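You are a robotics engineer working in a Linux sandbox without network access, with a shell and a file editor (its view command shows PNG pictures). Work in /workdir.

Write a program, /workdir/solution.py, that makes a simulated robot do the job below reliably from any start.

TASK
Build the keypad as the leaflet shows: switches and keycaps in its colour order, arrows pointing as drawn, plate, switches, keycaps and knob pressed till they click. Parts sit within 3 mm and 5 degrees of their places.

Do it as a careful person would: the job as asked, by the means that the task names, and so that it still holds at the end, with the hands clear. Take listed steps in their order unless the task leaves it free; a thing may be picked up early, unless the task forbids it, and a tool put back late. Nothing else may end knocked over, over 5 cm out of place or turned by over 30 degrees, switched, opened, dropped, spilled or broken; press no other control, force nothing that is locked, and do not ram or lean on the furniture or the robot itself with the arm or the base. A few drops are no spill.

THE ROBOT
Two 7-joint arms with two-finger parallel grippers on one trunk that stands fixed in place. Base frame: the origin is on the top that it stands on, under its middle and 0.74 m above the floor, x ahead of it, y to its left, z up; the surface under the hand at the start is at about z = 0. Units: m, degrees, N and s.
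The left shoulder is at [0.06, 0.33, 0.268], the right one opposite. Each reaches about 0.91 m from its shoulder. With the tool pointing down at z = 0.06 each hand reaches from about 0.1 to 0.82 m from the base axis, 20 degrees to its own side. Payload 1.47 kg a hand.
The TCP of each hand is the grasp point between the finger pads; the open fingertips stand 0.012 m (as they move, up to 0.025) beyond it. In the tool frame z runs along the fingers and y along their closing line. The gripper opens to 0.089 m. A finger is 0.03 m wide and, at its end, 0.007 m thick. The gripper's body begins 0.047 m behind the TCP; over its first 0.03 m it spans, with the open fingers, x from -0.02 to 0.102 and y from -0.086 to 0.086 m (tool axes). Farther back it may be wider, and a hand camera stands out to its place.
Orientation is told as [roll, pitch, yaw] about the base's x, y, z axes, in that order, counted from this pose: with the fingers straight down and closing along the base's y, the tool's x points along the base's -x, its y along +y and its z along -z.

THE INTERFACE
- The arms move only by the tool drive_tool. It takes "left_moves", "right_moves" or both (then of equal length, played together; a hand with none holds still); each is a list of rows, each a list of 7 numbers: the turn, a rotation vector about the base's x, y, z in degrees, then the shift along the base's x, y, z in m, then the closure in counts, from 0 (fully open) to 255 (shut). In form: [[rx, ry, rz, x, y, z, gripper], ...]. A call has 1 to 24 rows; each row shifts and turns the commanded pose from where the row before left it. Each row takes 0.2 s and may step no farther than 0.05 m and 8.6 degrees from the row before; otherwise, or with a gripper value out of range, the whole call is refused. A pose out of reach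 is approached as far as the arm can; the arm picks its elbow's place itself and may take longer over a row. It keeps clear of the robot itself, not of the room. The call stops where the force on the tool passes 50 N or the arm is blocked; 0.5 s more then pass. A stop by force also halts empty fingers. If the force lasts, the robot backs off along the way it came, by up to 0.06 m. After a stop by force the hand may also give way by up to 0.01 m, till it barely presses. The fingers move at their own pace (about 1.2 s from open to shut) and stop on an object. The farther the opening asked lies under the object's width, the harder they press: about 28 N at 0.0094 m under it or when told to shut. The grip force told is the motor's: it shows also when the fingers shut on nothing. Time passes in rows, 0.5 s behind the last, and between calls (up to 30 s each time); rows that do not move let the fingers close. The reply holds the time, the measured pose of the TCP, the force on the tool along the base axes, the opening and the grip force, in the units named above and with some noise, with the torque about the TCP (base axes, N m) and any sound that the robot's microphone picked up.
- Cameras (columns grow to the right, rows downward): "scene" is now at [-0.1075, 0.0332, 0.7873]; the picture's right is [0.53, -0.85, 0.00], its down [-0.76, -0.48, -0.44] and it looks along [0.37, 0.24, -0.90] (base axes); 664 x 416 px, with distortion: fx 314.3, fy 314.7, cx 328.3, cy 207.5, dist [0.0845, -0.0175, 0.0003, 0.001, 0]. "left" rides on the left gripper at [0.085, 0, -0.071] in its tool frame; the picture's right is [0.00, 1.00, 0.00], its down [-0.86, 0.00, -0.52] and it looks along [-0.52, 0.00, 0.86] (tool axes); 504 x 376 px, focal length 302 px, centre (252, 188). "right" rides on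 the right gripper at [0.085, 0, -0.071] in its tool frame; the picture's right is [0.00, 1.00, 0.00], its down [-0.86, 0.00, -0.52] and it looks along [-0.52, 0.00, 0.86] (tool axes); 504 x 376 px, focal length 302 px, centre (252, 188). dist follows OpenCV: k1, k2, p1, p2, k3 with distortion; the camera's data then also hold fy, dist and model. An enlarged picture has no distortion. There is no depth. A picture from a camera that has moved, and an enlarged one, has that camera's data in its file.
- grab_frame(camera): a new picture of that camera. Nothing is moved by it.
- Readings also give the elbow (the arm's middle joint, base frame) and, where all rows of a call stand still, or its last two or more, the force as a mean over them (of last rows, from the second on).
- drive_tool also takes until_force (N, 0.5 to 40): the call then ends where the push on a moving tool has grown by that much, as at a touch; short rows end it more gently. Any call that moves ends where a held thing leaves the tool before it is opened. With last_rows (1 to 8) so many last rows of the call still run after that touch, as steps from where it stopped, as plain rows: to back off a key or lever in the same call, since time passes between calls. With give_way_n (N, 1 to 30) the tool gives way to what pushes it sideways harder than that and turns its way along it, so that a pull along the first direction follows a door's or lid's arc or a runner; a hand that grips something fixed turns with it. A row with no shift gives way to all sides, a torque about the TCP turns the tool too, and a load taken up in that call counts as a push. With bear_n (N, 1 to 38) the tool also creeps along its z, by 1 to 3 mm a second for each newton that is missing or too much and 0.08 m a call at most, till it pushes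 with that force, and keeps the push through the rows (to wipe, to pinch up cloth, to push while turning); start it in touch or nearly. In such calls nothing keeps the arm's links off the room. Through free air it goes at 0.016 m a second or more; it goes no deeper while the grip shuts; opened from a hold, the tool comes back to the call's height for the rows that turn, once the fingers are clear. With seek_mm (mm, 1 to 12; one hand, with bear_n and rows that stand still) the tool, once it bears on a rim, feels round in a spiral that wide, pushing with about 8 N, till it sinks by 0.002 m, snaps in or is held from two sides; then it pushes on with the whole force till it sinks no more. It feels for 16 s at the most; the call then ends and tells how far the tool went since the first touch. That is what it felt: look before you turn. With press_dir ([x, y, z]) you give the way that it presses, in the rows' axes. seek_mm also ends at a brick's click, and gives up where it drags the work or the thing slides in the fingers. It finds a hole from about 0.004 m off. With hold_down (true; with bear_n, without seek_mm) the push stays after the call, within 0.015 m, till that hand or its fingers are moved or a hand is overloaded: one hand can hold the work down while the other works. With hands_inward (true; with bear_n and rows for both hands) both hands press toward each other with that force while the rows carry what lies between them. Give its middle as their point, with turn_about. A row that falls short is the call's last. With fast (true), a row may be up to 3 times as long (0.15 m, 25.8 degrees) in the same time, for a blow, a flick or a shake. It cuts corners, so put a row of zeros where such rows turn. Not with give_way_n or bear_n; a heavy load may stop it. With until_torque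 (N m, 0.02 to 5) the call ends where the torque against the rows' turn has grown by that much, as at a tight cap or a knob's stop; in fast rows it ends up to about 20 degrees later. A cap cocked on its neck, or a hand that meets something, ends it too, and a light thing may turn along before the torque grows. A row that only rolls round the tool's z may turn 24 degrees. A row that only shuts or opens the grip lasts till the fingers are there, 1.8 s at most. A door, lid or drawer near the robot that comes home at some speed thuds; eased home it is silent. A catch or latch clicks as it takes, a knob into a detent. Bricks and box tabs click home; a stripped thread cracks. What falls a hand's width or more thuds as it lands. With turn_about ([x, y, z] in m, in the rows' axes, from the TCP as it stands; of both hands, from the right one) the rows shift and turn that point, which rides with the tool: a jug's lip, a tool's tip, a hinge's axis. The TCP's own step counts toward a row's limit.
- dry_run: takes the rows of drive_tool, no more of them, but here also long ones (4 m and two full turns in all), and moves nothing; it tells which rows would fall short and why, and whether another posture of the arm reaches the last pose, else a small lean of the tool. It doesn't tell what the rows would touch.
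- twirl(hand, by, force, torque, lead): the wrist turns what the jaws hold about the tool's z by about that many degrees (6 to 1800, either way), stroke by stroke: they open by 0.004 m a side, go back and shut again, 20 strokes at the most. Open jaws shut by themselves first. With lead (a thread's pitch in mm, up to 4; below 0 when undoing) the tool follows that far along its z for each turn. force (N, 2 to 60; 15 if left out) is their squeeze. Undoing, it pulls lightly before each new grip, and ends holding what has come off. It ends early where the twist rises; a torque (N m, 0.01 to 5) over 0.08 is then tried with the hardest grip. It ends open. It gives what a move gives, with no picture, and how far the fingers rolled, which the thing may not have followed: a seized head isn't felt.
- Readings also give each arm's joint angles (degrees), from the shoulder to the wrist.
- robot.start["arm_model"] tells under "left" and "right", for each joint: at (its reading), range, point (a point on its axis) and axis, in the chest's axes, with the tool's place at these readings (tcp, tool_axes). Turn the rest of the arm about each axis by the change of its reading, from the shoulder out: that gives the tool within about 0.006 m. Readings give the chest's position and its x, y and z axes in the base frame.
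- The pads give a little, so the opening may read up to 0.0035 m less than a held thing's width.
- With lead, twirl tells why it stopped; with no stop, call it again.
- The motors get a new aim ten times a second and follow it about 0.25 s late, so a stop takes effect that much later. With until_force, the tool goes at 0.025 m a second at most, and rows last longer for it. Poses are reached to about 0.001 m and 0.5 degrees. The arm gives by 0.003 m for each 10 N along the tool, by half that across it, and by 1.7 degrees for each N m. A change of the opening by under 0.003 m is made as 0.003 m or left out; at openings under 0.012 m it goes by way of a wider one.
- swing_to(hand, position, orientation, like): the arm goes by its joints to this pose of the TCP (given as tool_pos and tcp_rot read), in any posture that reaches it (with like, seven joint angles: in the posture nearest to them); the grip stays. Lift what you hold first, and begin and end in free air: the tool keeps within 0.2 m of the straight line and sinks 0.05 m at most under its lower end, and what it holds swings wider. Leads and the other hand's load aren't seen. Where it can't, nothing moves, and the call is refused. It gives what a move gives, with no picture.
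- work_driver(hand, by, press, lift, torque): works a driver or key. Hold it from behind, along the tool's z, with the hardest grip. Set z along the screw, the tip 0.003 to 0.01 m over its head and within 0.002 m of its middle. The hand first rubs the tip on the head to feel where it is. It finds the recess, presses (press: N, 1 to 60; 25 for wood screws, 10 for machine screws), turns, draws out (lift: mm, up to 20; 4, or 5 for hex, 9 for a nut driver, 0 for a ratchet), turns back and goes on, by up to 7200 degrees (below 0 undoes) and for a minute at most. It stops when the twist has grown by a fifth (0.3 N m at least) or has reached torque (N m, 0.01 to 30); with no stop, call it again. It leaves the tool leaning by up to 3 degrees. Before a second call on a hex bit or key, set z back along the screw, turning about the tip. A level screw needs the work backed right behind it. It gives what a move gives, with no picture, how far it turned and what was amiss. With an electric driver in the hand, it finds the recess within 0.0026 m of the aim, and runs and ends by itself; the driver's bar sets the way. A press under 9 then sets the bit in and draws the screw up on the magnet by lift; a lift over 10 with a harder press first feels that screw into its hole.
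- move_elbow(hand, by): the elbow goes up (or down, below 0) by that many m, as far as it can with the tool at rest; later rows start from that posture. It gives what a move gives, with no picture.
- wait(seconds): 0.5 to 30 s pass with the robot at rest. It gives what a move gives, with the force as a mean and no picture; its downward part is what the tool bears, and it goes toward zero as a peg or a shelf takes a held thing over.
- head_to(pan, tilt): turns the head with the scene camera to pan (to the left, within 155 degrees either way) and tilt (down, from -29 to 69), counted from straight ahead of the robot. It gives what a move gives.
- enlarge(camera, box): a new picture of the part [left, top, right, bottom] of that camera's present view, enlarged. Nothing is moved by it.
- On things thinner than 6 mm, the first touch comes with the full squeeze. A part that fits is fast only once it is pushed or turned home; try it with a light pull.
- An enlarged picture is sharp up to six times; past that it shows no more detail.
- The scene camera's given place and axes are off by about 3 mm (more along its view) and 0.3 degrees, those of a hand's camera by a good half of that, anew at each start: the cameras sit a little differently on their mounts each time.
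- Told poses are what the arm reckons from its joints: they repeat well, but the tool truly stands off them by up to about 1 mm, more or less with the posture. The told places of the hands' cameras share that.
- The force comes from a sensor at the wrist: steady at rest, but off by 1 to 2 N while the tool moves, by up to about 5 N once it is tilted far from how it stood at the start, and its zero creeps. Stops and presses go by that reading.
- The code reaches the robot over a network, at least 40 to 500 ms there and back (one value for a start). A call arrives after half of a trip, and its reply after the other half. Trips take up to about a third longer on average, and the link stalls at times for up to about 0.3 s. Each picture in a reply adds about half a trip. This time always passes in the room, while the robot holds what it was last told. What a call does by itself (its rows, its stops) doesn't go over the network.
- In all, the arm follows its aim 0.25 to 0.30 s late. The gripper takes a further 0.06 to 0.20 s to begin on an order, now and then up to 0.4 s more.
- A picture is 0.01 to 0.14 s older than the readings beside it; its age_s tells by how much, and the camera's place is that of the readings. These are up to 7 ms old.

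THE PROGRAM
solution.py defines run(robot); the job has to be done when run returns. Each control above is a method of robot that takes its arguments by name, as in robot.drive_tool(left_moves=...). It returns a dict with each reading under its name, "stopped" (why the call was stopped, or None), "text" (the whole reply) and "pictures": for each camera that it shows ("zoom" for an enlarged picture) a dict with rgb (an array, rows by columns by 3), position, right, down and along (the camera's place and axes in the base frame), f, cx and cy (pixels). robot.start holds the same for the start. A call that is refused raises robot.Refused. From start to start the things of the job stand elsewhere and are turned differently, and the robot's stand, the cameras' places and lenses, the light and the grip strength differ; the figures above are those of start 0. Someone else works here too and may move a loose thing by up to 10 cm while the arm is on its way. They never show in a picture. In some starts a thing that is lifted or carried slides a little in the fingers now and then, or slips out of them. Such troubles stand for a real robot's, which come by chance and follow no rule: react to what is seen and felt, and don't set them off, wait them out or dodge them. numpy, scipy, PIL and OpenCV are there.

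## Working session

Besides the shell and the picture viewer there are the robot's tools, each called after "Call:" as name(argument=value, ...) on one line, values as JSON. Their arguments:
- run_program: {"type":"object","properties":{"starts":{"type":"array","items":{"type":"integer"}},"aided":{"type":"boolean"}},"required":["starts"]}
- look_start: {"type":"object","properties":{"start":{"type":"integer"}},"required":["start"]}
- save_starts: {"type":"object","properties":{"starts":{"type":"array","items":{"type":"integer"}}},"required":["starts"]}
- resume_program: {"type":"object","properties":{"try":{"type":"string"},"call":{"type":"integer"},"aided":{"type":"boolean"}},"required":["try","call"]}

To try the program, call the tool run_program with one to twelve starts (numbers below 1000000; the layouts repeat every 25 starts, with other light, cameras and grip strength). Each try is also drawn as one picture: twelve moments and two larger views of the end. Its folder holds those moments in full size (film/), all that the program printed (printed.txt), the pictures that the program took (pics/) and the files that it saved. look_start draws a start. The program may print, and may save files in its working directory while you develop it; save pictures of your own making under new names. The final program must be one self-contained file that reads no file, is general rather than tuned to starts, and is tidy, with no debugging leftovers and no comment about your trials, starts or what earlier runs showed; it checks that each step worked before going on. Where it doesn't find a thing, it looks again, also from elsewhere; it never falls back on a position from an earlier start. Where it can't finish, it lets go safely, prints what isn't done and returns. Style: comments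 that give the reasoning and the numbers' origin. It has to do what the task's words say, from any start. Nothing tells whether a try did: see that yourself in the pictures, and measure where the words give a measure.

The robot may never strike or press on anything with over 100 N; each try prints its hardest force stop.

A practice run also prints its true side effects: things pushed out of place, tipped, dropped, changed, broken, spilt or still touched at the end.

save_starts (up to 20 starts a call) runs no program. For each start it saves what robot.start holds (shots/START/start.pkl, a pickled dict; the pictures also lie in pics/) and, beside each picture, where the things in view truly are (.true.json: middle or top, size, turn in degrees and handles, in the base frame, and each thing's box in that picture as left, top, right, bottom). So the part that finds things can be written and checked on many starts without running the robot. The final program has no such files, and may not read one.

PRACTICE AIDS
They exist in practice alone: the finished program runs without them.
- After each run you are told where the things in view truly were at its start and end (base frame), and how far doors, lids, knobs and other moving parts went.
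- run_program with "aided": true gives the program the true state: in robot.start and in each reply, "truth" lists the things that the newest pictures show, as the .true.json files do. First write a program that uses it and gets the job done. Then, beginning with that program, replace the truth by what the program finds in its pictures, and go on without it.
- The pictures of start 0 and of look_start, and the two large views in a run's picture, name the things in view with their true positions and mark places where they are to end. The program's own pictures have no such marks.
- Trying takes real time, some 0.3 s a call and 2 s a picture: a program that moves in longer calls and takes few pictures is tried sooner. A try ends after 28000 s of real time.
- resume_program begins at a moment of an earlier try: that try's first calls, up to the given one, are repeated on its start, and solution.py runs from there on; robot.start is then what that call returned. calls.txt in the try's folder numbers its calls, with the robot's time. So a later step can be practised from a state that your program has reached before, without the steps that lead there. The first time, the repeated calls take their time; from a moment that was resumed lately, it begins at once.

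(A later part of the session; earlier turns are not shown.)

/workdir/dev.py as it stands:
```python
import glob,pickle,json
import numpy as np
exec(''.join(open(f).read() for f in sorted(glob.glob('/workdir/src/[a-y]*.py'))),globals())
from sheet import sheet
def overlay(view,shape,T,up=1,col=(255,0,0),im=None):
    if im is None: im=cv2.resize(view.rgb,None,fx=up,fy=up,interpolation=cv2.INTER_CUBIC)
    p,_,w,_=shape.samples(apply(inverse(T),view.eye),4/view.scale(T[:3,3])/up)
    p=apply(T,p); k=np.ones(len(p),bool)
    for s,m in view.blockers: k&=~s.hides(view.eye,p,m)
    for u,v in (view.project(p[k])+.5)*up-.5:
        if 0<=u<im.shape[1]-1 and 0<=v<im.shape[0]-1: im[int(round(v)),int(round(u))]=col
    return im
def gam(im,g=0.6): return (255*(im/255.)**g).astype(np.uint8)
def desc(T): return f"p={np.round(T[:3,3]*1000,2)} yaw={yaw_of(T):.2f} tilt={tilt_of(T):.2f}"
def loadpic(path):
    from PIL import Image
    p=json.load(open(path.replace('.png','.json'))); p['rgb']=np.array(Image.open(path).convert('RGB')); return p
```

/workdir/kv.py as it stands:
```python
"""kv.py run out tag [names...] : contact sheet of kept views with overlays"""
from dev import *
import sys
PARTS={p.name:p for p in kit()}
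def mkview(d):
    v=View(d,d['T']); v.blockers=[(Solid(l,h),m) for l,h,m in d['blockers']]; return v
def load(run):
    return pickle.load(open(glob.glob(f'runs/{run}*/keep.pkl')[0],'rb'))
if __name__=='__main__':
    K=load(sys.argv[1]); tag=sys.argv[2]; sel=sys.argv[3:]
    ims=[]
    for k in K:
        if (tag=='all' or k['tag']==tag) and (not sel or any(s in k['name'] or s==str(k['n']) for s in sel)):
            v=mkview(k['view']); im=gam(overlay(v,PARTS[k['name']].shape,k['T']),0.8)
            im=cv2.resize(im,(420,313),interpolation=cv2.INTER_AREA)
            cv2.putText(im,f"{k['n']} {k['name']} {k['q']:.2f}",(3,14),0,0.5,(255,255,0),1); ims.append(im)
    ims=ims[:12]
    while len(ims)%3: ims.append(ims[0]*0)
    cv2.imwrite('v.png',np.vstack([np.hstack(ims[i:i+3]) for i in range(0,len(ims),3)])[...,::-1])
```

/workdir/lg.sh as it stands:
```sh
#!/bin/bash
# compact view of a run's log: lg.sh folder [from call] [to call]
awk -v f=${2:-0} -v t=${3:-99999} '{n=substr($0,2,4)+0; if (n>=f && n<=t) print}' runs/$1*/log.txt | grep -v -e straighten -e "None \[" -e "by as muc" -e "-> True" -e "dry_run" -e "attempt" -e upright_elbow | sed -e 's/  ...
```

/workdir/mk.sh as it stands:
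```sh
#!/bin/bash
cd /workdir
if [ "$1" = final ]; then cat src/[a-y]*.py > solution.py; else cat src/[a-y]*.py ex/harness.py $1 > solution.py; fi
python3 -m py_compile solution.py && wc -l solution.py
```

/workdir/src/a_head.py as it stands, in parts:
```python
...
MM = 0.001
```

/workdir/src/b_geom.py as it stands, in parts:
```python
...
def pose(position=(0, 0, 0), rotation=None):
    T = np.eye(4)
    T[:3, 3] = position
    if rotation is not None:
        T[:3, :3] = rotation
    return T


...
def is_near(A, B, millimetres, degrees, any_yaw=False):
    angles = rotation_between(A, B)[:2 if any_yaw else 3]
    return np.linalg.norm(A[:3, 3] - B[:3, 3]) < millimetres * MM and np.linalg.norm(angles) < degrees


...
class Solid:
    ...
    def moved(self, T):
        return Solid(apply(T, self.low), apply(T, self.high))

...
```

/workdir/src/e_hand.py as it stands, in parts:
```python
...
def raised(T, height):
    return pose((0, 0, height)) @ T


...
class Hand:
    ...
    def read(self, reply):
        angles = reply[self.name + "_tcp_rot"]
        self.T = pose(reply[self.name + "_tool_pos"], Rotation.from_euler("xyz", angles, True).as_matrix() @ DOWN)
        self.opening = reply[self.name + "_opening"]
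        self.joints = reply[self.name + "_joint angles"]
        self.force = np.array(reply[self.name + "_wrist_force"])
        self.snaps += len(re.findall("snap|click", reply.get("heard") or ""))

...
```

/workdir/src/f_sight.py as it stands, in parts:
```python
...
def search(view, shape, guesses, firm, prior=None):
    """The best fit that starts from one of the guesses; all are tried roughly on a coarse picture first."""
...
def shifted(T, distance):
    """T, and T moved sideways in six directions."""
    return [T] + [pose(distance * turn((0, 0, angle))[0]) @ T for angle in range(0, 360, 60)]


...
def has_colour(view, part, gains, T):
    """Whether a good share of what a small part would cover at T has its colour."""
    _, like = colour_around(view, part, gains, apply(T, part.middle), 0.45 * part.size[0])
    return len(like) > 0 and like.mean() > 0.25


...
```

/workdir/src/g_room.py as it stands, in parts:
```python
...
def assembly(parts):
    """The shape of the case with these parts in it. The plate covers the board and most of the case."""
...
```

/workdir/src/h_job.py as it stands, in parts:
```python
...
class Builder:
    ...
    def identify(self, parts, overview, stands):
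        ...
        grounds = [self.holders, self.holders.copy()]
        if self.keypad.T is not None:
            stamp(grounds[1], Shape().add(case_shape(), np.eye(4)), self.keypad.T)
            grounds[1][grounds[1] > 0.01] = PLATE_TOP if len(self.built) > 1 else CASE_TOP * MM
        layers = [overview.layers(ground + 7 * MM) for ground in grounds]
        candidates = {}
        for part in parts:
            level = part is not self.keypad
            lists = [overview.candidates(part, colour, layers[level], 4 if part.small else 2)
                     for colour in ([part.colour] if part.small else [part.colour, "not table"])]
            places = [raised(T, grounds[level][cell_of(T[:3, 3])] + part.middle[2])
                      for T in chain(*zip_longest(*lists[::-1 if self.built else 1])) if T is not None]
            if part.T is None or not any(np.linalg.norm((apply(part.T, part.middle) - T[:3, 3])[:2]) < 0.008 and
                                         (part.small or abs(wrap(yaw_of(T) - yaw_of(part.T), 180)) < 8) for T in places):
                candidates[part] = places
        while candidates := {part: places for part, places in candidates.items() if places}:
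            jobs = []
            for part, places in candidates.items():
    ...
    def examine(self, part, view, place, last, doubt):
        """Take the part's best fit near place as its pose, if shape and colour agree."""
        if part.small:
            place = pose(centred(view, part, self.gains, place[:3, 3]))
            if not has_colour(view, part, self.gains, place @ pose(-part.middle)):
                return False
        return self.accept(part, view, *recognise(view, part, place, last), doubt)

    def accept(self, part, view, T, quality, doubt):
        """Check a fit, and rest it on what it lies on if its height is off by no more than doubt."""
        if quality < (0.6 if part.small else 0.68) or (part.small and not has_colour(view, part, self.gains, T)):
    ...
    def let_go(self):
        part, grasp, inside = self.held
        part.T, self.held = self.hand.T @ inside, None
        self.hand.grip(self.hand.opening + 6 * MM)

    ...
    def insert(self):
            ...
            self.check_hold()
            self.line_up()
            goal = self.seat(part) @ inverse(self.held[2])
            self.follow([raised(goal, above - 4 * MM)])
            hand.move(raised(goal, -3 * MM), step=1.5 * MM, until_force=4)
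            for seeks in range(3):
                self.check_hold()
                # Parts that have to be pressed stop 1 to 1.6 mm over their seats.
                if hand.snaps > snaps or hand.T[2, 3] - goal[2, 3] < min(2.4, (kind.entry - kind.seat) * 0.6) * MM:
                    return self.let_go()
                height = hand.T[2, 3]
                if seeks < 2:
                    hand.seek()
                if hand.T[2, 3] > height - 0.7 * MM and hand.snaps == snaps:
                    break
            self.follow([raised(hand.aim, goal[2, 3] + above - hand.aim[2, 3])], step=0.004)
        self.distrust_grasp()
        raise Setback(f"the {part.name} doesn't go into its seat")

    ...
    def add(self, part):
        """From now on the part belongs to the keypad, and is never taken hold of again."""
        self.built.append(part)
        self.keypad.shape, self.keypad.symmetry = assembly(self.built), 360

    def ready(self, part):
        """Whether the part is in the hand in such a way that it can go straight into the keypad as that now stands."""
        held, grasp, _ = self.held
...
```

```bash
cd /workdir && ./lg.sh 033_start1 | head -90; for s in 0 2 3; do grep seated runs/033_start$s/log.txt | head -5; done; python3 kv.py 033_start1 seated
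```

```text
4 survey [2]
21 see board (174.5,-58.8,4.3 y-37.9 t4.9) q=0.89 OK
22 see plate (300.1,-0.5,14.5 y-86.3 t0.2) q=1.00 OK
23 see yellow switch (365.6,146.1,0.5 y-11.2 t1.8) q=0.91 OK
24 see orange keycap (442.0,30.7,1.1 y96.2 t0.2) q=0.92 OK
27 see case (268.1,156.9,0.8 y30.4 t0.4) q=0.96 OK
28 see blue switch (369.4,320.0,7.8 y61.0 t3.2) q=0.87 OK
29 see teal keycap (416.4,151.9,1.4 y-161.5 t0.3) q=0.93 OK
30 see knob (156.0,168.3,-0.4 y12.6 t0.4) q=0.89 OK
34 see red switch (294.9,480.1,1.8 y10.6 t0.8) q=0.90 OK
35 see brown switch (181.0,436.0,0.4 y26.6 t0.4) q=0.86 OK
36 see green keycap (275.4,427.2,0.8 y119.5 t1.4) q=0.85 OK
37 see purple keycap (375.0,415.2,1.7 y150.7 t0.9) q=0.94 OK
37 orient
41 see case (268.5,157.1,0.4 y30.5 t0.2) q=0.89 OK
46 see case (269.0,157.7,0.5 y30.3 t0.1) q=0.89 OK
47 -> None (269.0,157.4,0.0 y30.3 t0.0)
47 take board [2]
51 see board (175.7,-58.4,4.4 y-37.7 t5.2) q=0.88 OK
53 grasp G(fine=True askew=0 c=0.0 (32.0,0.0,29.8 y0.0 t180.0)) world (198.4,-78.2,36.8 y-141.0 t174.8) j [21.7, 9.7, 51.5, 136.9, -20.6, 37.4, 51.3]
55 gripped 8.8
56 insert
59 see case (268.6,157.5,-0.1 y30.5 t0.0) q=0.95 OK
60 psf (-0.1,-0.2,9.4 y0.2 t0.1) [ 0.1 -0.4 -0.3]
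61 in hand board q=0.82 deg [ 0.1 0.1 -0.3] mm [-1.4 0.25 0. ] freez=0.13 op=8.8
61 keypad moved [-0.25 -0.1 ] -0.02
63 psf (0.3,-0.5,-0.1 y0.2 t0.1) [-0.1 -0.2 0.4]
68 see case (268.7,157.6,0.2 y30.5 t0.1) q=0.95 OK
69 seated True board (0.4,-0.3,-0.0 y-0.1 t0.1) q=0.83
69 take plate [12]
73 see plate (300.4,-0.0,13.8 y-86.3 t0.1) q=0.95 OK
75 grasp G(fine=True askew=0 c=0.0 (0.0,0.0,21.1 y0.0 t180.0)) world (300.4,-0.0,34.9 y0.0 t180.0) j [19.8, 3.5, 34.0, 141.0, -3.6, 35.9, -29.7]
77 gripped 50.0
78 insert
81 see case (268.8,157.7,0.0 y30.5 t0.0) q=0.85 OK
82 psf (-0.4,-0.4,23.2 y-0.1 t0.0) [-0.1 0.1 -0.3]
83 in hand plate q=0.97 deg [0.7 0.1 0.1] mm [-0.63 0.07 0. ] freez=0.59 op=50.0
83 keypad moved [ 0.06 -0.23] -0.06
85 psf (-0.3,-0.3,2.8 y0.0 t0.2) [-0.4 0.1 0.5]
85 seek
86 HEARD snap [0.7, -0.5, 0.9]
86 stopped: stopped in row 2 (left hand): it sank and bears again, or is held from [0.2681, 0.1585, 0.0364] [0.7, -0.5, 0.9]
86 psf (-0.7,1.0,-0.7 y-0.1 t0.3) [ 0.7 -0.5 0.9]
91 see case (268.9,158.1,-0.1 y30.4 t0.0) q=0.95 OK
92 seated True plate (0.0,0.1,-0.0 y0.0 t0.0) q=0.95
92 take red switch [4]
96 see red switch (293.9,481.3,1.1 y10.1 t0.4) q=0.90 OK
98 grasp G(fine=True askew=0 c=0.0 (5.0,0.0,31.3 y0.0 t180.0)) world (294.9,475.7,31.3 y0.0 t180.0) j [-38.8, -21.6, 8.1, 166.5, 5.1, 35.0, 64.6]
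100 gripped 14.5
101 insert
105 see case (268.1,158.2,-0.1 y30.4 t0.0) q=0.97 OK
106 psf (0.3,0.6,12.6 y-0.1 t0.1) [ 0. -0.1 0.1]
107 in hand red switch q=0.76 deg [0. 0.7 0. ] mm [ 1. -0.02 0. ] freez=1.50 op=14.5
107 keypad moved [-0.01 -0.31] -0.04
109 psf (-0.0,0.1,3.7 y-0.0 t0.1) [0.7 0.2 0.2]
109 seek
110 stopped: stopped in row 2 (left hand): it sank and bears again, or is held from [0.2335, 0.1401, 0.048] [0.3, -0.5, 1.3]
110 psf (2.1,2.1,0.7 y-0.1 t0.7) [ 0.3 -0.5 1.3]
111 press red switch
124 HEARD snap [-6.1, 4.7, 30.5]
129 see case (269.2,160.0,-0.3 y30.1 t0.1) q=0.96 OK
130 seated False red switch (0.2,-0.0,0.0 y-0.1 t0.0) q=0.90
130 SETBACK the red switch isn't in its place
134 see case (269.1,160.1,-0.1 y30.1 t0.0) q=0.96 OK
135 seated False red switch (0.1,-0.0,0.0 y0.0 t0.0) q=0.86
135 SETBACK the red switch isn't in its place
139 see case (269.1,160.2,-0.1 y30.1 t0.0) q=0.96 OK
140 seated False red switch (0.1,-0.0,0.0 y0.1 t0.0) q=0.86
140 SETBACK the red switch isn't in its place
144 see case (269.1,160.1,-0.1 y30.1 t0.0) q=0.96 OK
145 seated False red switch (0.1,-0.0,0.0 y0.0 t0.0) q=0.86
145 SETBACK the red switch isn't in its place
149 see case (269.1,160.2,-0.1 y30.1 t0.0) q=0.96 OK
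150 seated False red switch (0.1,-0.0,0.0 y0.1 t0.0) q=0.87
150 SETBACK the red switch isn't in its place
154 see case (269.0,160.0,-0.0 y30.1 t0.0) q=0.95 OK
155 seated False red switch (0.1,0.0,0.0 y0.0 t0.0) q=0.87
155 SETBACK the red switch isn't in its place
159 see case (269.1,160.2,-0.1 y30.1 t0.1) q=0.95 OK
160 seated False red switch (0.1,0.0,0.0 y0.0 t0.0) q=0.88
160 SETBACK the red switch isn't in its place
164 see case (269.1,160.2,-0.1 y30.1 t0.1) q=0.96 OK
165 seated False red switch (0.1,-0.0,0.0 y0.0 t0.0) q=0.88
165 SETBACK the red switch isn't in its place
169 see case (269.0,160.4,-0.3 y30.2 t0.1) q=0.95 OK
170 seated False red switch (0.2,-0.0,0.0 y-0.0 t0.0) q=0.90
170 SETBACK the red switch isn't in its place
171 END real 213 pics 53
[  71     83]   seated True board (0.6,0.2,0.0 y-0.2 t0.0) q=0.92
[ 107    126]   seated True plate (-0.0,0.0,0.0 y0.0 t0.1) q=0.94
[ 175    209]   seated False red switch (-0.1,0.1,0.0 y0.1 t0.0) q=0.89
[ 180    211]   seated False red switch (-0.0,0.0,0.0 y0.1 t0.0) q=0.88
[ 185    214]   seated False red switch (-0.2,0.0,0.0 y-0.0 t0.0) q=0.90
[ 104    150]   seated True board (0.1,-0.3,-0.0 y0.1 t0.1) q=0.79
[ 138    206]   seated True plate (0.0,0.0,-0.0 y-0.0 t0.1) q=0.90
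[ 170    249]   seated False red switch (-0.1,0.0,-0.0 y-0.0 t0.0) q=0.90
[ 175    253]   seated False red switch (0.0,0.0,0.0 y-0.0 t0.0) q=0.93
[ 180    256]   seated False red switch (0.0,0.0,0.0 y0.0 t0.0) q=0.93
[  75     99]   seated True board (-0.2,0.5,-0.0 y0.0 t0.0) q=0.92
[ 111    160]   seated True plate (0.1,0.0,-0.0 y-0.0 t0.0) q=0.93
[ 161    215]   seated False red switch (-0.1,-0.0,-0.0 y0.1 t0.0) q=0.88
[ 166    218]   seated False red switch (-0.1,-0.1,-0.0 y-0.0 t0.0) q=0.88
[ 171    221]   seated False red switch (-0.1,-0.0,-0.0 y0.0 t0.0) q=0.86
```

View /workdir/v.png

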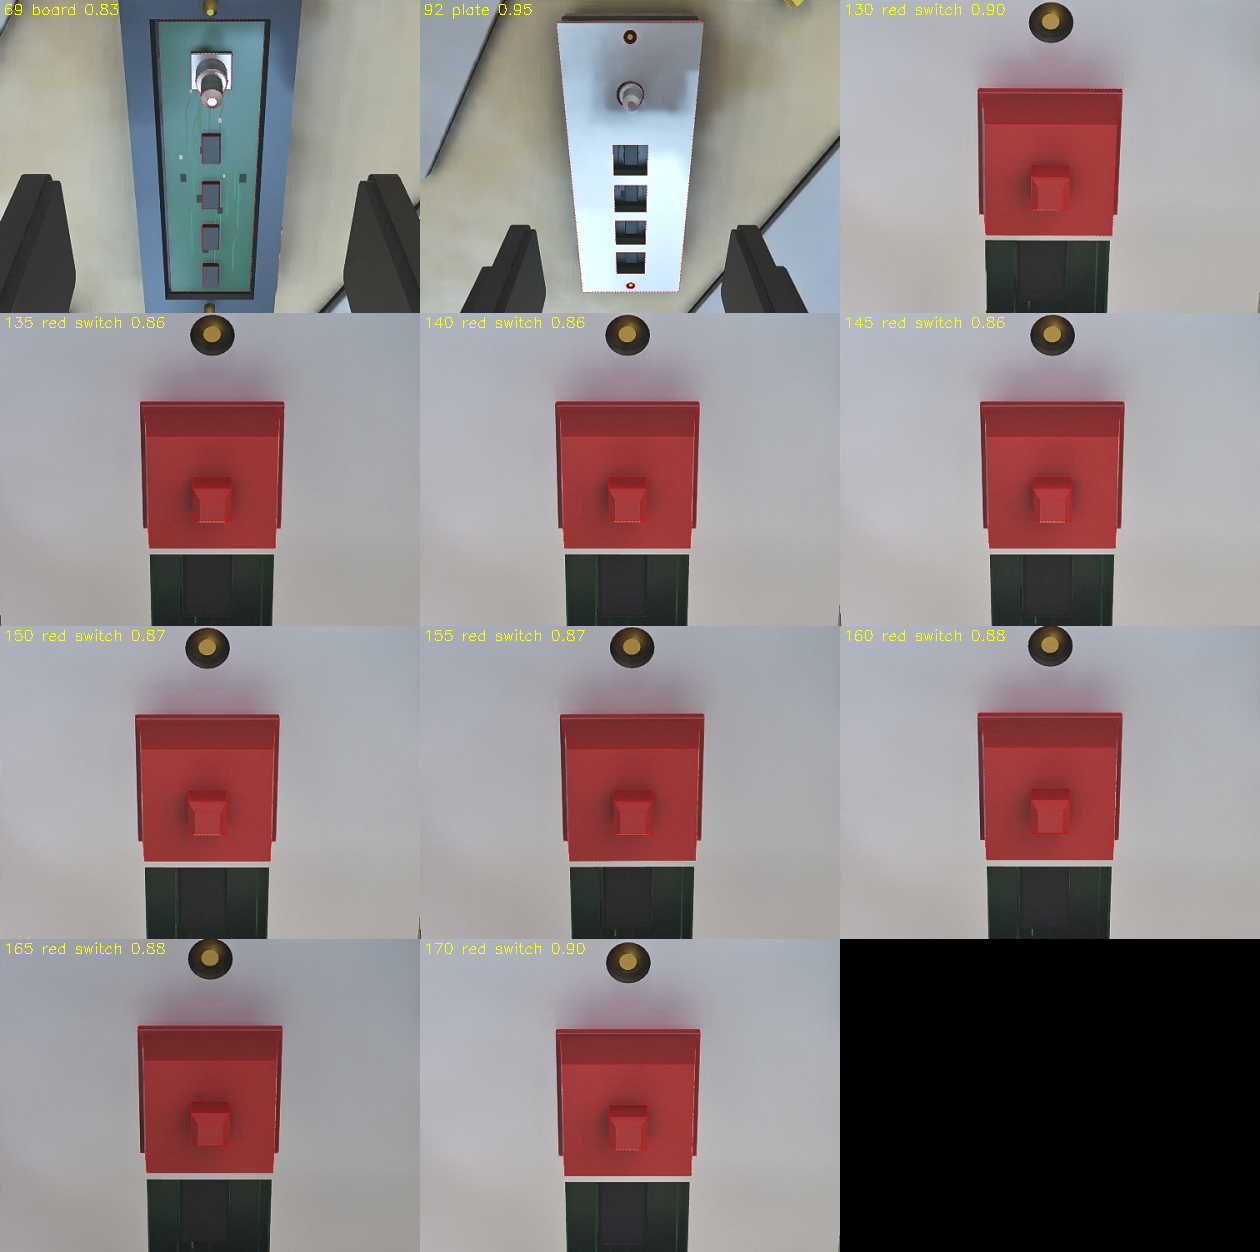

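```bash
cd /workdir && for s in 0 2 3; do echo == $s; ./lg.sh 033_start$s 38 | grep -v -e "seated False" -e "isn't in" | head -75 | cut -c1-150; done
```

```text
== 0
42 see case (370.3,168.2,0.7 y-0.0 t0.1) q=0.92 OK
47 see case (370.2,167.8,0.3 y0.1 t0.1) q=0.89 OK
48 -> None (370.2,167.6,0.0 y-179.9 t0.0)
48 take board [2]
52 see board (195.2,44.4,8.5 y37.5 t9.7) q=0.87 OK
54 grasp G(fine=True askew=0 c=0.0 (32.0,0.0,29.8 y0.0 t180.0)) world (215.3,64.2,42.3 y138.0 t170.3) j [55.1, -20.2, 10.3, 164.9, -9.1, 31.0, 110.2]
56 gripped 9.2
57 insert
61 see case (370.9,168.3,-0.2 y-180.0 t0.1) q=0.94 OK
62 psf (0.6,0.1,10.3 y0.1 t0.1) [0. 0. 0.]
63 in hand board q=0.85 deg [-0.1 -4.2 0.1] mm [ 0.72 -0.02 -4.34] freez=-4.34 op=8.8
63 keypad moved [0.18 0.1 ] 0.0
65 psf (-0.1,0.2,-0.1 y-0.3 t0.1) [0. 0.1 0.6]
70 see case (371.0,168.3,0.2 y180.0 t0.2) q=0.90 OK
71 seated True board (0.6,0.2,0.0 y-0.2 t0.0) q=0.92
74 take plate [10]
78 see plate (314.4,26.3,13.9 y-92.3 t0.3) q=0.95 OK
80 grasp G(fine=True askew=0 c=0.0 (0.0,0.0,21.1 y0.0 t180.0)) world (314.4,26.3,35.0 y0.0 t180.0) j [36.4, 1.0, 13.7, 143.2, -0.9, 35.8, -41.3]
82 gripped 50.1
83 insert
86 see case (370.6,168.4,-0.1 y180.0 t0.0) q=0.91 OK
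87 psf (0.5,-0.3,22.7 y-0.3 t0.2) [-0.1 -0.2 -0.6]
88 in hand plate q=0.95 deg [-0.3 0.1 -0.1] mm [-0.29 0.01 0. ] freez=0.11 op=50.1
88 keypad moved [-0.09 0.07] 0.05
90 psf (-0.4,0.4,1.0 y0.3 t0.1) [-0.4 0.1 0.9]
91 press plate
101 HEARD snap [-5.8, 2.7, 19.9]
106 see case (370.3,168.3,-0.0 y180.0 t0.1) q=0.94 OK
107 seated True plate (-0.0,0.0,0.0 y0.0 t0.1) q=0.94
107 take red switch [2]
111 see red switch (225.8,274.6,0.7 y-7.2 t0.1) q=0.92 OK
113 grasp G(fine=False askew=0 c=8.7 (4.1,-0.0,29.5 y180.0 t170.0)) world (229.2,274.2,29.5 y172.8 t170.0) j [-0.2, -38.5, 20.9, 174.5, 18.0, 53.5, -3
115 gripped 14.4
116 put_aside
117 in hand red switch q=0.86 deg [-0. 0.3 0.1] mm [ 1.59 -0.03 -0.29] freez=-1.06 op=14.4
119 stopped: stopped in row 3 (left hand): the held thing left the tool; the comman [0.3031, 0.2577, 0.0746] [-0.6, -0.2, -0.1]
119 SETBACK the arm was stopped on its way
121 survey [1]
135 see case (337.7,-143.9,9.3 y90.0 t0.4) q=0.33 NO 
138 see red switch (426.4,264.4,2.0 y4.3 t0.4) q=0.84 OK
141 see case (-28.9,-12.3,9.6 y-99.1 t30.6) q=0.45 NO 
142 see case (281.7,-146.1,5.9 y90.0 t0.8) q=0.37 NO 
143 see case (0.8,28.8,20.9 y81.9 t1.3) q=0.19 NO 
143 take red switch [2]
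147 see red switch (427.4,262.5,1.2 y4.5 t0.3) q=0.89 OK
149 grasp G(fine=True askew=0 c=0.0 (5.0,0.0,31.3 y0.0 t180.0)) world (427.7,258.3,31.3 y0.0 t180.0) j [1.3, -2.1, 9.7, 147.8, 0.7, 34.1, -75.2]
151 gripped 14.4
152 insert
155 see case (370.3,167.9,0.1 y-180.0 t0.1) q=0.99 OK
156 psf (-0.6,-0.2,11.2 y0.1 t0.2) [-0.4 -0.1 -0.1]
157 in hand red switch q=0.84 deg [-0. 0.2 0. ] mm [-0.88 -0. 0. ] freez=1.09 op=14.4
157 keypad moved [ 0.24 -0.35] -0.08
159 psf (-0.8,-0.1,0.5 y0.0 t0.3) [ 0.2 -0.5 0.7]
160 press red switch
169 HEARD snap [-5.0, 1.6, 14.4]
174 see case (370.1,168.1,-0.1 y-180.0 t0.1) q=0.97 OK
179 see case (370.1,168.1,-0.1 y-180.0 t0.1) q=0.96 OK
184 see case (370.3,168.3,0.1 y-180.0 t0.1) q=0.96 OK
189 see case (370.2,168.4,-0.1 y-179.9 t0.1) q=0.97 OK
194 see case (370.2,168.4,-0.1 y-179.9 t0.1) q=0.96 OK
199 see case (370.6,168.3,0.1 y-180.0 t0.1) q=0.96 OK
204 see case (370.6,168.3,0.1 y-180.0 t0.1) q=0.96 OK
209 see case (370.4,168.3,0.1 y-180.0 t0.1) q=0.96 OK
211 END real 236 pics 61
== 2
41 see blue switch (-14.2,-35.1,4.3 y88.6 t12.4) q=0.33 NO 
45 see yellow switch (259.1,397.1,11.0 y113.9 t0.8) q=0.83 OK
49 see blue switch (325.0,252.6,7.5 y-155.1 t0.5) q=0.80 OK
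49 orient
53 see case (203.4,164.5,-0.2 y5.1 t0.2) q=0.89 OK
59 see case (203.9,165.4,-0.3 y5.1 t0.2) q=0.85 OK
60 -> None (203.8,165.5,0.0 y5.1 t0.0)
60 take board [2]
64 see board (112.7,-52.2,10.1 y58.4 t4.0) q=0.17 NO 
64 SETBACK the board has moved
68 survey [1]
82 see board (45.2,-86.6,-1.9 y-121.7 t0.7) q=0.84 OK
82 take board [2]
86 see board (45.5,-84.5,-1.6 y-122.0 t0.1) q=0.86 OK
88 grasp G(fine=True askew=0 c=0.0 (32.0,0.0,29.8 y0.0 t180.0)) world (27.9,-112.8,29.8 y0.0 t180.0) j [148.0, 16.0, -53.8, 132.9, 20.5, 39.2, -42.5]
90 gripped 8.8
91 insert
94 see case (203.0,163.8,-0.5 y5.0 t0.1) q=0.90 OK
95 psf (-0.3,0.1,10.0 y-0.2 t0.2) [-0.2 -0.2 0.2]
96 in hand board q=0.74 deg [-0.3 -0.8 -0. ] mm [-0.51 -0.11 0. ] freez=1.81 op=8.8
96 keypad moved [-1.11 0.09] -0.04
98 psf (0.5,-0.2,0.7 y0.1 t0.3) [-0.3 0.5 0.9]
103 see case (202.7,163.9,-0.4 y5.0 t0.1) q=0.93 OK
104 seated True board (0.1,-0.3,-0.0 y0.1 t0.1) q=0.79
104 take plate [12]
108 see plate (215.5,26.1,13.6 y-96.4 t0.1) q=0.93 OK
110 grasp G(fine=True askew=0 c=0.0 (0.0,0.0,21.1 y0.0 t180.0)) world (215.5,26.1,34.7 y0.0 t180.0) j [105.4, -11.7, -44.1, 153.8, -14.3, 35.5, -22.7]
112 gripped 50.0
113 insert
116 see case (203.0,163.7,-0.0 y5.0 t0.0) q=0.74 OK
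117 psf (-0.3,-0.2,23.1 y-0.1 t0.3) [-0.1 0.2 -0.7]
118 in hand plate q=0.93 deg [-0.6 0.1 0.1] mm [-1.47 -0. 0. ] freez=0.80 op=50.0
118 keypad moved [-0.29 0.31] -0.15
120 psf (0.7,-0.1,5.1 y0.1 t0.3) [-0.2 0.6 0.5]
120 seek
121 stopped: stopped in row 2 (left hand): it sank and bears again, or is held from [0.2023, 0.1637, 0.0378] [-1.5, -3.5, 1.4]
121 psf (-2.0,-0.1,0.7 y0.3 t0.5) [-1.5 -3.5 1.4]
122 press plate
132 HEARD snap [-5.6, 3.4, 23.6]
137 see case (202.4,162.9,0.1 y5.1 t0.1) q=0.88 OK
138 seated True plate (0.0,0.0,-0.0 y-0.0 t0.1) q=0.90
138 take red switch [4]
142 see red switch (370.5,219.9,0.5 y62.7 t0.6) q=0.85 OK
144 grasp G(fine=True askew=0 c=0.0 (5.0,0.0,31.3 y0.0 t180.0)) world (368.4,215.8,31.3 y0.0 t180.0) j [88.7, -29.3, -72.8, 154.2, -42.8, 43.8, -65.4]
146 gripped 14.0
147 insert
150 see case (202.4,163.0,0.3 y5.1 t0.0) q=0.96 OK
151 psf (-0.0,-0.2,10.9 y0.1 t0.2) [0. 0.2 0.4]
152 in hand red switch q=0.91 deg [ 0.1 -0.1 0. ] mm [0.08 0.05 0. ] freez=-0.65 op=14.0
152 keypad moved [-0.24 -0.13] 0.01
154 psf (0.3,0.1,1.6 y0.0 t0.1) [0.3 0.1 0.7]
155 press red switch
164 HEARD snap [-2.4, 6.7, 18.7]
169 see case (202.3,162.7,0.0 y5.1 t0.0) q=0.95 OK
174 see case (202.3,162.7,0.1 y5.1 t0.0) q=0.95 OK
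179 see case (202.3,162.6,0.1 y5.1 t0.0) q=0.95 OK
184 see case (202.4,162.7,0.1 y5.1 t0.0) q=0.95 OK
189 see case (202.3,162.7,0.2 y5.1 t0.0) q=0.95 OK
194 see case (202.4,162.7,0.2 y5.1 t0.0) q=0.95 OK
199 see case (202.3,162.7,0.2 y5.1 t0.0) q=0.95 OK
204 see case (202.5,162.6,0.1 y5.1 t0.0) q=0.95 OK
209 see case (202.2,162.8,0.2 y5.1 t0.0) q=0.94 OK
211 END real 274 pics 61
== 3
41 see yellow switch (119.5,184.7,1.9 y50.6 t0.4) q=0.94 OK
41 orient
45 see case (266.5,229.2,0.5 y102.9 t0.0) q=0.85 OK
50 see case (268.0,229.2,0.3 y102.9 t0.1) q=0.78 OK
51 -> None (268.2,229.2,0.0 y-77.1 t0.0)
51 take board [2]
55 see board (379.3,141.6,3.2 y23.4 t6.1) q=0.90 OK
57 grasp G(fine=True askew=0 c=0.0 (32.0,0.0,29.8 y0.0 t180.0)) world (408.5,157.4,32.1 y157.2 t173.9) j [38.4, -1.4, -14.6, 147.8, 10.1, 31.3, -141.3
59 gripped 8.8
60 insert
64 see case (267.3,228.4,-0.0 y-77.2 t0.0) q=0.99 OK
65 psf (0.8,0.0,10.5 y0.1 t0.3) [ 0.8 -0.2 0. ]
66 in hand board q=0.85 deg [ 0.2 0.2 -0.4] mm [0.68 0.33 0. ] freez=0.40 op=8.8
66 keypad moved [1.47 0.02] 0.03
68 psf (0.2,0.2,3.1 y-0.0 t0.3) [ 0.3 -0.4 0.7]
68 seek
69 stopped: stopped in row 2 (left hand): it sank and bears again, or is held from [0.273, 0.1981, 0.0405] [-2.9, -0.1, 2.3]
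69 psf (-1.8,-0.5,-1.1 y-1.6 t0.4) [-2.9 -0.1 2.3]
74 see case (265.6,227.5,-0.3 y-78.4 t0.0) q=0.98 OK
75 seated True board (-0.2,0.5,-0.0 y0.0 t0.0) q=0.92
75 take plate [12]
80 see plate (269.2,40.4,13.7 y-90.1 t0.1) q=0.95 OK
82 grasp G(fine=True askew=0 c=0.0 (0.0,0.0,21.1 y0.0 t180.0)) world (269.2,40.4,34.8 y0.0 t180.0) j [41.0, -5.9, 13.4, 151.1, 2.0, 34.6, -37.1]
84 gripped 50.0
85 insert
88 see case (265.7,229.3,0.0 y-78.4 t0.0) q=0.74 OK
89 psf (0.5,-0.5,22.8 y0.3 t0.2) [ 0.3 -0.2 -0.3]
90 in hand plate q=0.95 deg [-0.2 0. 0.2] mm [ 0.57 -0.03 0. ] freez=-0.43 op=50.0
90 keypad moved [ 2.11 -0.27] 0.03
92 psf (0.1,0.1,3.6 y0.1 t0.0) [0.2 0.4 0.2]
92 seek
93 psf (0.3,-2.0,0.0 y1.7 t1.0) [1.4 0.1 4.8]
94 press plate
105 HEARD snap [-6.2, 3.6, 23.3]
110 see case (263.2,228.9,-0.1 y-77.4 t0.1) q=0.94 OK
111 seated True plate (0.1,0.0,-0.0 y-0.0 t0.0) q=0.93
111 take red switch [4]
115 see red switch (167.2,212.6,0.1 y13.9 t0.1) q=0.91 OK
117 grasp G(fine=False askew=0 c=9.1 (-0.0,-10.0,28.5 y90.0 t170.0)) world (169.6,203.0,28.5 y103.9 t170.0) j [44.0, -41.3, 14.4, 177.2, 7.1, 52.9, -2
120 gripped 15.6
121 put_aside
122 in hand red switch q=0.75 deg [-0.5 0. -0.1] mm [0.01 0.92 0.17] freez=1.07 op=15.6
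128 -> False 
128 take red switch [4]
132 see red switch (210.2,158.5,0.3 y103.5 t0.3) q=0.83 OK
134 grasp G(fine=True askew=0 c=0.0 (5.0,0.0,31.3 y0.0 t180.0)) world (211.2,153.8,31.3 y0.0 t180.0) j [41.8, -34.1, 10.4, 174.7, 8.8, 39.5, -33.1]
136 gripped 14.4
137 insert
140 see case (263.4,228.9,-0.2 y-77.4 t0.0) q=0.98 OK
141 psf (0.6,0.3,12.0 y-0.2 t0.1) [ 0.3 0.1 -0.5]
142 in hand red switch q=0.77 deg [ 0.2 -0.1 -0. ] mm [-0.17 0.1 0. ] freez=0.74 op=14.4
142 keypad moved [-0.02 -0.15] 0.04
144 psf (0.2,0.7,0.3 y0.1 t0.3) [-0.1 0.2 0.8]
145 press red switch
155 HEARD snap [-5.2, 1.7, 20.3]
160 see case (263.7,228.7,-0.1 y-77.4 t0.0) q=0.97 OK
165 see case (263.4,228.9,0.0 y-77.4 t0.0) q=0.96 OK
170 see case (263.3,228.9,-0.0 y-77.4 t0.0) q=0.97 OK
175 see case (263.5,228.8,-0.2 y-77.4 t0.0) q=0.97 OK
180 see case (263.4,228.8,-0.1 y-77.4 t0.0) q=0.97 OK
185 see case (263.5,228.6,0.0 y-77.4 t0.0) q=0.97 OK
190 see case (263.5,229.1,0.2 y-77.4 t0.0) q=0.97 OK
195 see case (263.5,229.1,0.1 y-77.4 t0.1) q=0.97 OK
197 END real 268 pics 54
```

```bash
cd /workdir && python3 - <<'E'
import re
p='src/h_job.py'; s=open(p).read()
s=s.replace("""        if part.small:
            view.blockers += [(solid.moved(keypad.T), -0.2 * MM) for solid in assembly(others).solids]
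        # Held to the seat's height, a part that stands on the rim fits only well beside its place.
        T, quality = search(view, part.shape, shifted(seat, MM), (3, 3, 0.05, 0.1, 0.1, 3), seat)
        return (quality > 0.55 and is_near(T, seat, 2.2, 4, part.kind == "knob")
                and (not part.small or has_colour(view, part, self.gains, T)))
""","""        if part.small:
            if not has_colour(view, part, self.gains, raised(seat, 3 * MM)):
                return False
            view.blockers += [(solid.moved(keypad.T), -0.2 * MM) for solid in assembly(others).solids]
        # Held to the seat's height, a part that stands on the rim fits only well beside its place.
        T, quality = search(view, part.shape, shifted(seat, MM), (3, 3, 0.05, 0.1, 0.1, 3), seat)
        return quality > 0.55 and is_near(T, seat, 2.2, 4, part.kind == "knob")
""")
s=s.replace("""                if hand.snaps > snaps or hand.T[2, 3] - goal[2, 3] < min(2.4, (kind.entry - kind.seat) * 0.6) * MM:
                    return self.let_go()
""","""                if hand.snaps > snaps or hand.T[2, 3] - goal[2, 3] < min(2.4, (kind.entry - kind.seat) * 0.6) * MM:
                    if seeks:
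                        # Once in its seat, the part draws the light keypad along with it.
                        keypad.T = pose((*(hand.T - goal)[:2, 3], 0)) @ keypad.T
                    return self.let_go()
""")
s=s.replace("""        self.keypad.shape, self.keypad.symmetry = assembly(self.built), 360
""","""        self.keypad.shape, self.keypad.symmetry = assembly(self.built), 360
        if part.kind == "plate":
            self.keypad.colour = part.colour
""")
s=s.replace("4 if part.small else 2)\n                     for colour","4 if part.small else 3)\n                     for colour")
open(p,'w').write(s)
E
./mk.sh
```

```text
1689 solution.py
```

Call:
run_program(starts=[0,1,2,3])

```text
start 0: the program ran to its end; ended at 422 s after 368 calls; force stops 1, the hardest at 50 N; side effects: none; picture: runs/034_start0/film.png
truly, at the start (base frame, m): keypad case middle [0.371, 0.168, 0.01], turned 180.0 degrees; keypad board middle [0.193, 0.045, 0.019], turned 38.0 degrees; switch plate middle [0.315, 0.027, 0.017], turned -92.0 degrees; red key switch middle [0.225, 0.275, 0.008], turned 83.0 degrees; blue key switch middle [0.149, 0.145, 0.008], turned 142.0 degrees; brown key switch middle [0.181, 0.222, 0.008], turned 28.0 degrees; yellow key switch middle [0.252, 0.2, 0.008], turned -101.0 degrees; green keycap middle [0.305, 0.419, 0.012], turned -76.0 degrees; orange keycap middle [0.29, 0.528, 0.006], turned 170.0 degrees; purple keycap middle [0.049, 0.205, 0.006], turned 142.0 degrees; teal keycap middle [0.253, 0.156, 0.006], turned -74.0 degrees; volume knob middle [0.36, 0.294, 0.008], turned -83.0 degrees; plate holder middle [0.315, 0.027, 0.007], turned -92.0 degrees; leaflet middle [0.555, 0.22, 0.133],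 turned -89.0 degrees; switch holder middle [0.244, 0.406, 0.003], turned -82.0 degrees; scrap tray middle [0.31, -0.14, 0.013], turned -90.0 degrees
truly, at the end (base frame, m): keypad case middle [0.371, 0.169, 0.01], turned -180.0 degrees; keypad board middle [0.371, 0.168, 0.022], turned 180.0 degrees; switch plate middle [0.371, 0.169, 0.019], turned -180.0 degrees; red key switch middle [0.416, 0.169, 0.024], turned -90.0 degrees; blue key switch middle [0.397, 0.169, 0.024], turned 0.0 degrees; brown key switch middle [0.378, 0.169, 0.024], turned -90.0 degrees; yellow key switch middle [0.359, 0.169, 0.024], turned -180.0 degrees; green keycap middle [0.393, 0.248, 0.008], turned -161.0 degrees; orange keycap middle [0.29, 0.528, 0.006], turned 170.0 degrees; purple keycap middle [0.049, 0.205, 0.006], turned 142.0 degrees; teal keycap middle [0.253, 0.156, 0.006], turned -74.0 degrees; volume knob middle [0.399, 0.231, 0.008], turned -75.0 degrees; leaflet middle [0.555, 0.22, 0.133], turned -89.0 degrees; switch holder middle [0.244, 0.406, 0.003], turned -82.0 degrees; plate holder middle [0.315, 0.027, 0.007], turned -92.0 degrees; clear dome middle [0.345, -0.453, 0.026], turned -90.0 degrees
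Stopped because the arm was stopped on its way. Not built in: green keycap, orange keycap, purple keycap, teal keycap, knob

start 1: the program ran to its end; ended at 591 s after 425 calls; force stops 0; side effects: none; picture: runs/034_start1/film.png
truly, at the start (base frame, m): keypad case middle [0.269, 0.158, 0.01], turned 30.0 degrees; keypad board middle [0.174, -0.058, 0.015], turned -38.0 degrees; switch plate middle [0.3, 0.001, 0.017], turned -86.0 degrees; blue key switch middle [0.369, 0.322, 0.014], turned 151.0 degrees; yellow key switch middle [0.366, 0.147, 0.008], turned 79.0 degrees; orange keycap middle [0.443, 0.032, 0.006], turned -84.0 degrees; purple keycap middle [0.374, 0.415, 0.006], turned 151.0 degrees; teal keycap middle [0.417, 0.152, 0.006], turned -161.0 degrees; volume knob middle [0.157, 0.169, 0.008], turned 171.0 degrees; plate holder middle [0.3, 0.001, 0.007], turned -86.0 degrees; leaflet middle [0.599, 0.17, 0.133], turned -90.0 degrees; switch holder middle [0.327, 0.301, 0.003], turned -93.0 degrees; scrap tray middle [0.36, -0.19, 0.013], turned -90.0 degrees; phone case pack middle [0.798, -0.034, 0.248], turned -90.0 degrees; new lens middle [0.25, -0.23, 0.012], turned -90.0 degrees
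truly, at the end (base frame, m): keypad case middle [0.267, 0.159, 0.01], turned 28.0 degrees; keypad board middle [0.267, 0.159, 0.022], turned 28.0 degrees; switch plate middle [0.267, 0.159, 0.019], turned 28.0 degrees; yellow key switch middle [0.278, 0.165, 0.024], turned -62.0 degrees; green keycap middle [0.227, 0.138, 0.033], turned 28.0 degrees; orange keycap middle [0.244, 0.147, 0.033], turned -152.0 degrees; purple keycap middle [0.261, 0.156, 0.033], turned 28.0 degrees; teal keycap middle [0.278, 0.165, 0.033], turned 28.0 degrees; volume knob middle [0.302, 0.178, 0.03], turned 8.0 degrees; switch holder middle [0.327, 0.301, 0.003], turned -93.0 degrees; plate holder middle [0.3, 0.001, 0.007], turned -86.0 degrees; leaflet middle [0.599, 0.17, 0.133], turned -90.0 degrees; clear dome middle [0.395, -0.503, 0.026], turned -90.0 degrees; camera parts holder middle [0.33, -0.545, 0.003], turned -90.0 degrees; leaflet middle [0.599, -0.4, 0.133], turned -90.0 degrees; scrap tray middle [0.36, -0.19, 0.013], turned -90.0 degrees

start 2: the program ran to its end; ended at 744 s after 499 calls; force stops 0; side effects: none; picture: runs/034_start2/film.png
truly, at the start (base frame, m): keypad case middle [0.203, 0.164, 0.01], turned 5.0 degrees; keypad board middle [0.112, -0.052, 0.017], turned -121.0 degrees; switch plate middle [0.217, 0.027, 0.017], turned -96.0 degrees; red key switch middle [0.372, 0.222, 0.008], turned 153.0 degrees; blue key switch middle [0.325, 0.253, 0.008], turned -65.0 degrees; brown key switch middle [0.345, 0.421, 0.014], turned 9.0 degrees; green keycap middle [0.332, 0.33, 0.012], turned 116.0 degrees; orange keycap middle [0.058, 0.13, 0.006], turned 57.0 degrees; purple keycap middle [0.306, 0.149, 0.006],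 turned 79.0 degrees; teal keycap middle [0.277, 0.472, 0.006], turned 95.0 degrees; volume knob middle [0.107, 0.203, 0.008], turned -78.0 degrees; phone case pack middle [0.698, -0.034, 0.248], turned -90.0 degrees; leaflet middle [0.499, 0.188, 0.133], turned -90.0 degrees; earphone pack middle [0.687, -0.187, 0.248], turned -90.0 degrees; switch holder middle [0.248, 0.359, 0.003], turned -88.0 degrees; plate holder middle [0.217, 0.027, 0.007], turned -96.0 degrees
truly, at the end (base frame, m): keypad case middle [0.228, 0.177, 0.01], turned 18.0 degrees; keypad board middle [0.227, 0.178, 0.022], turned 18.0 degrees; switch plate middle [0.228, 0.177, 0.019], turned 18.0 degrees; red key switch middle [0.185, 0.163, 0.024], turned -72.0 degrees; yellow key switch middle [0.239, 0.181, 0.024], turned 18.0 degrees; green keycap middle [0.185, 0.163, 0.033], turned 18.0 degrees; orange keycap middle [0.203, 0.169, 0.033], turned 108.0 degrees; purple keycap middle [0.221, 0.175, 0.033], turned 18.0 degrees; teal keycap middle [0.239, 0.181, 0.033], turned 18.0 degrees; volume knob middle [0.265, 0.19, 0.03], turned -10.0 degrees; switch holder middle [0.248, 0.359, 0.003], turned -88.0 degrees; leaflet middle [0.499, 0.188, 0.133], turned -90.0 degrees; plate holder middle [0.217, 0.027, 0.007], turned -96.0 degrees; clear dome middle [0.295, -0.503, 0.026], turned -90.0 degrees; leaflet middle [0.499, -0.4, 0.133], turned -90.0 degrees; camera parts holder middle [0.23, -0.545, 0.003], turned -90.0 degrees

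start 3: the program ran to its end; ended at 304 s after 312 calls; force stops 0; side effects: none; picture: runs/034_start3/film.png
truly, at the start (base frame, m): keypad case middle [0.268, 0.229, 0.01], turned -77.0 degrees; keypad board middle [0.38, 0.143, 0.014], turned 23.0 degrees; switch plate middle [0.27, 0.04, 0.017], turned -90.0 degrees; red key switch middle [0.168, 0.212, 0.008], turned -166.0 degrees; blue key switch middle [0.375, 0.363, 0.014], turned 176.0 degrees; brown key switch middle [0.073, 0.248, 0.008], turned 38.0 degrees; yellow key switch middle [0.119, 0.184, 0.008], turned 141.0 degrees; green keycap middle [0.394, 0.4, 0.008], turned 15.0 degrees; orange keycap middle [0.401, 0.282, 0.006], turned 88.0 degrees; volume knob middle [0.151, 0.258, 0.008], turned -22.0 degrees; phone case pack middle [0.748, 0.016, 0.248], turned -90.0 degrees; leaflet middle [0.551, 0.23, 0.133], turned -91.0 degrees; earphone pack middle [0.738, -0.137, 0.248], turned -90.0 degrees; switch holder middle [0.272, 0.384, 0.003], turned -91.0 degrees; plate holder middle [0.27, 0.04, 0.007], turned -90.0 degrees; scrap tray middle [0.31, -0.14, 0.013], turned -90.0 degrees
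truly, at the end (base frame, m): keypad case middle [0.264, 0.224, 0.01], turned -76.0 degrees; keypad board middle [0.265, 0.224, 0.022], turned -76.0 degrees; switch plate middle [0.264, 0.224, 0.019], turned -76.0 degrees; red key switch middle [0.254, 0.268, 0.024], turned -166.0 degrees; blue key switch middle [0.258, 0.249, 0.024], turned -166.0 degrees; brown key switch middle [0.073, 0.248, 0.008], turned 38.0 degrees; green keycap middle [0.394, 0.4, 0.008], turned 15.0 degrees; orange keycap middle [0.401, 0.282, 0.006], turned 88.0 degrees; volume knob middle [0.151, 0.258, 0.008], turned -22.0 degrees; clear dome middle [0.345, -0.453, 0.026], turned -90.0 degrees; plate holder middle [0.27, 0.04, 0.007], turned -90.0 degrees; camera parts holder middle [0.28, -0.495, 0.003], turned -90.0 degrees; switch holder middle [0.272, 0.384, 0.003], turned -91.0 degrees; leaflet middle [0.549, -0.35, 0.133], turned -90.0 degrees; new lens middle [0.2, -0.18, 0.012], turned -90.0 degrees
Stopped because the fingers can't get at the brown switch. Not built in: brown switch, yellow switch, green keycap, orange keycap, purple keycap, teal keycap, knob
```

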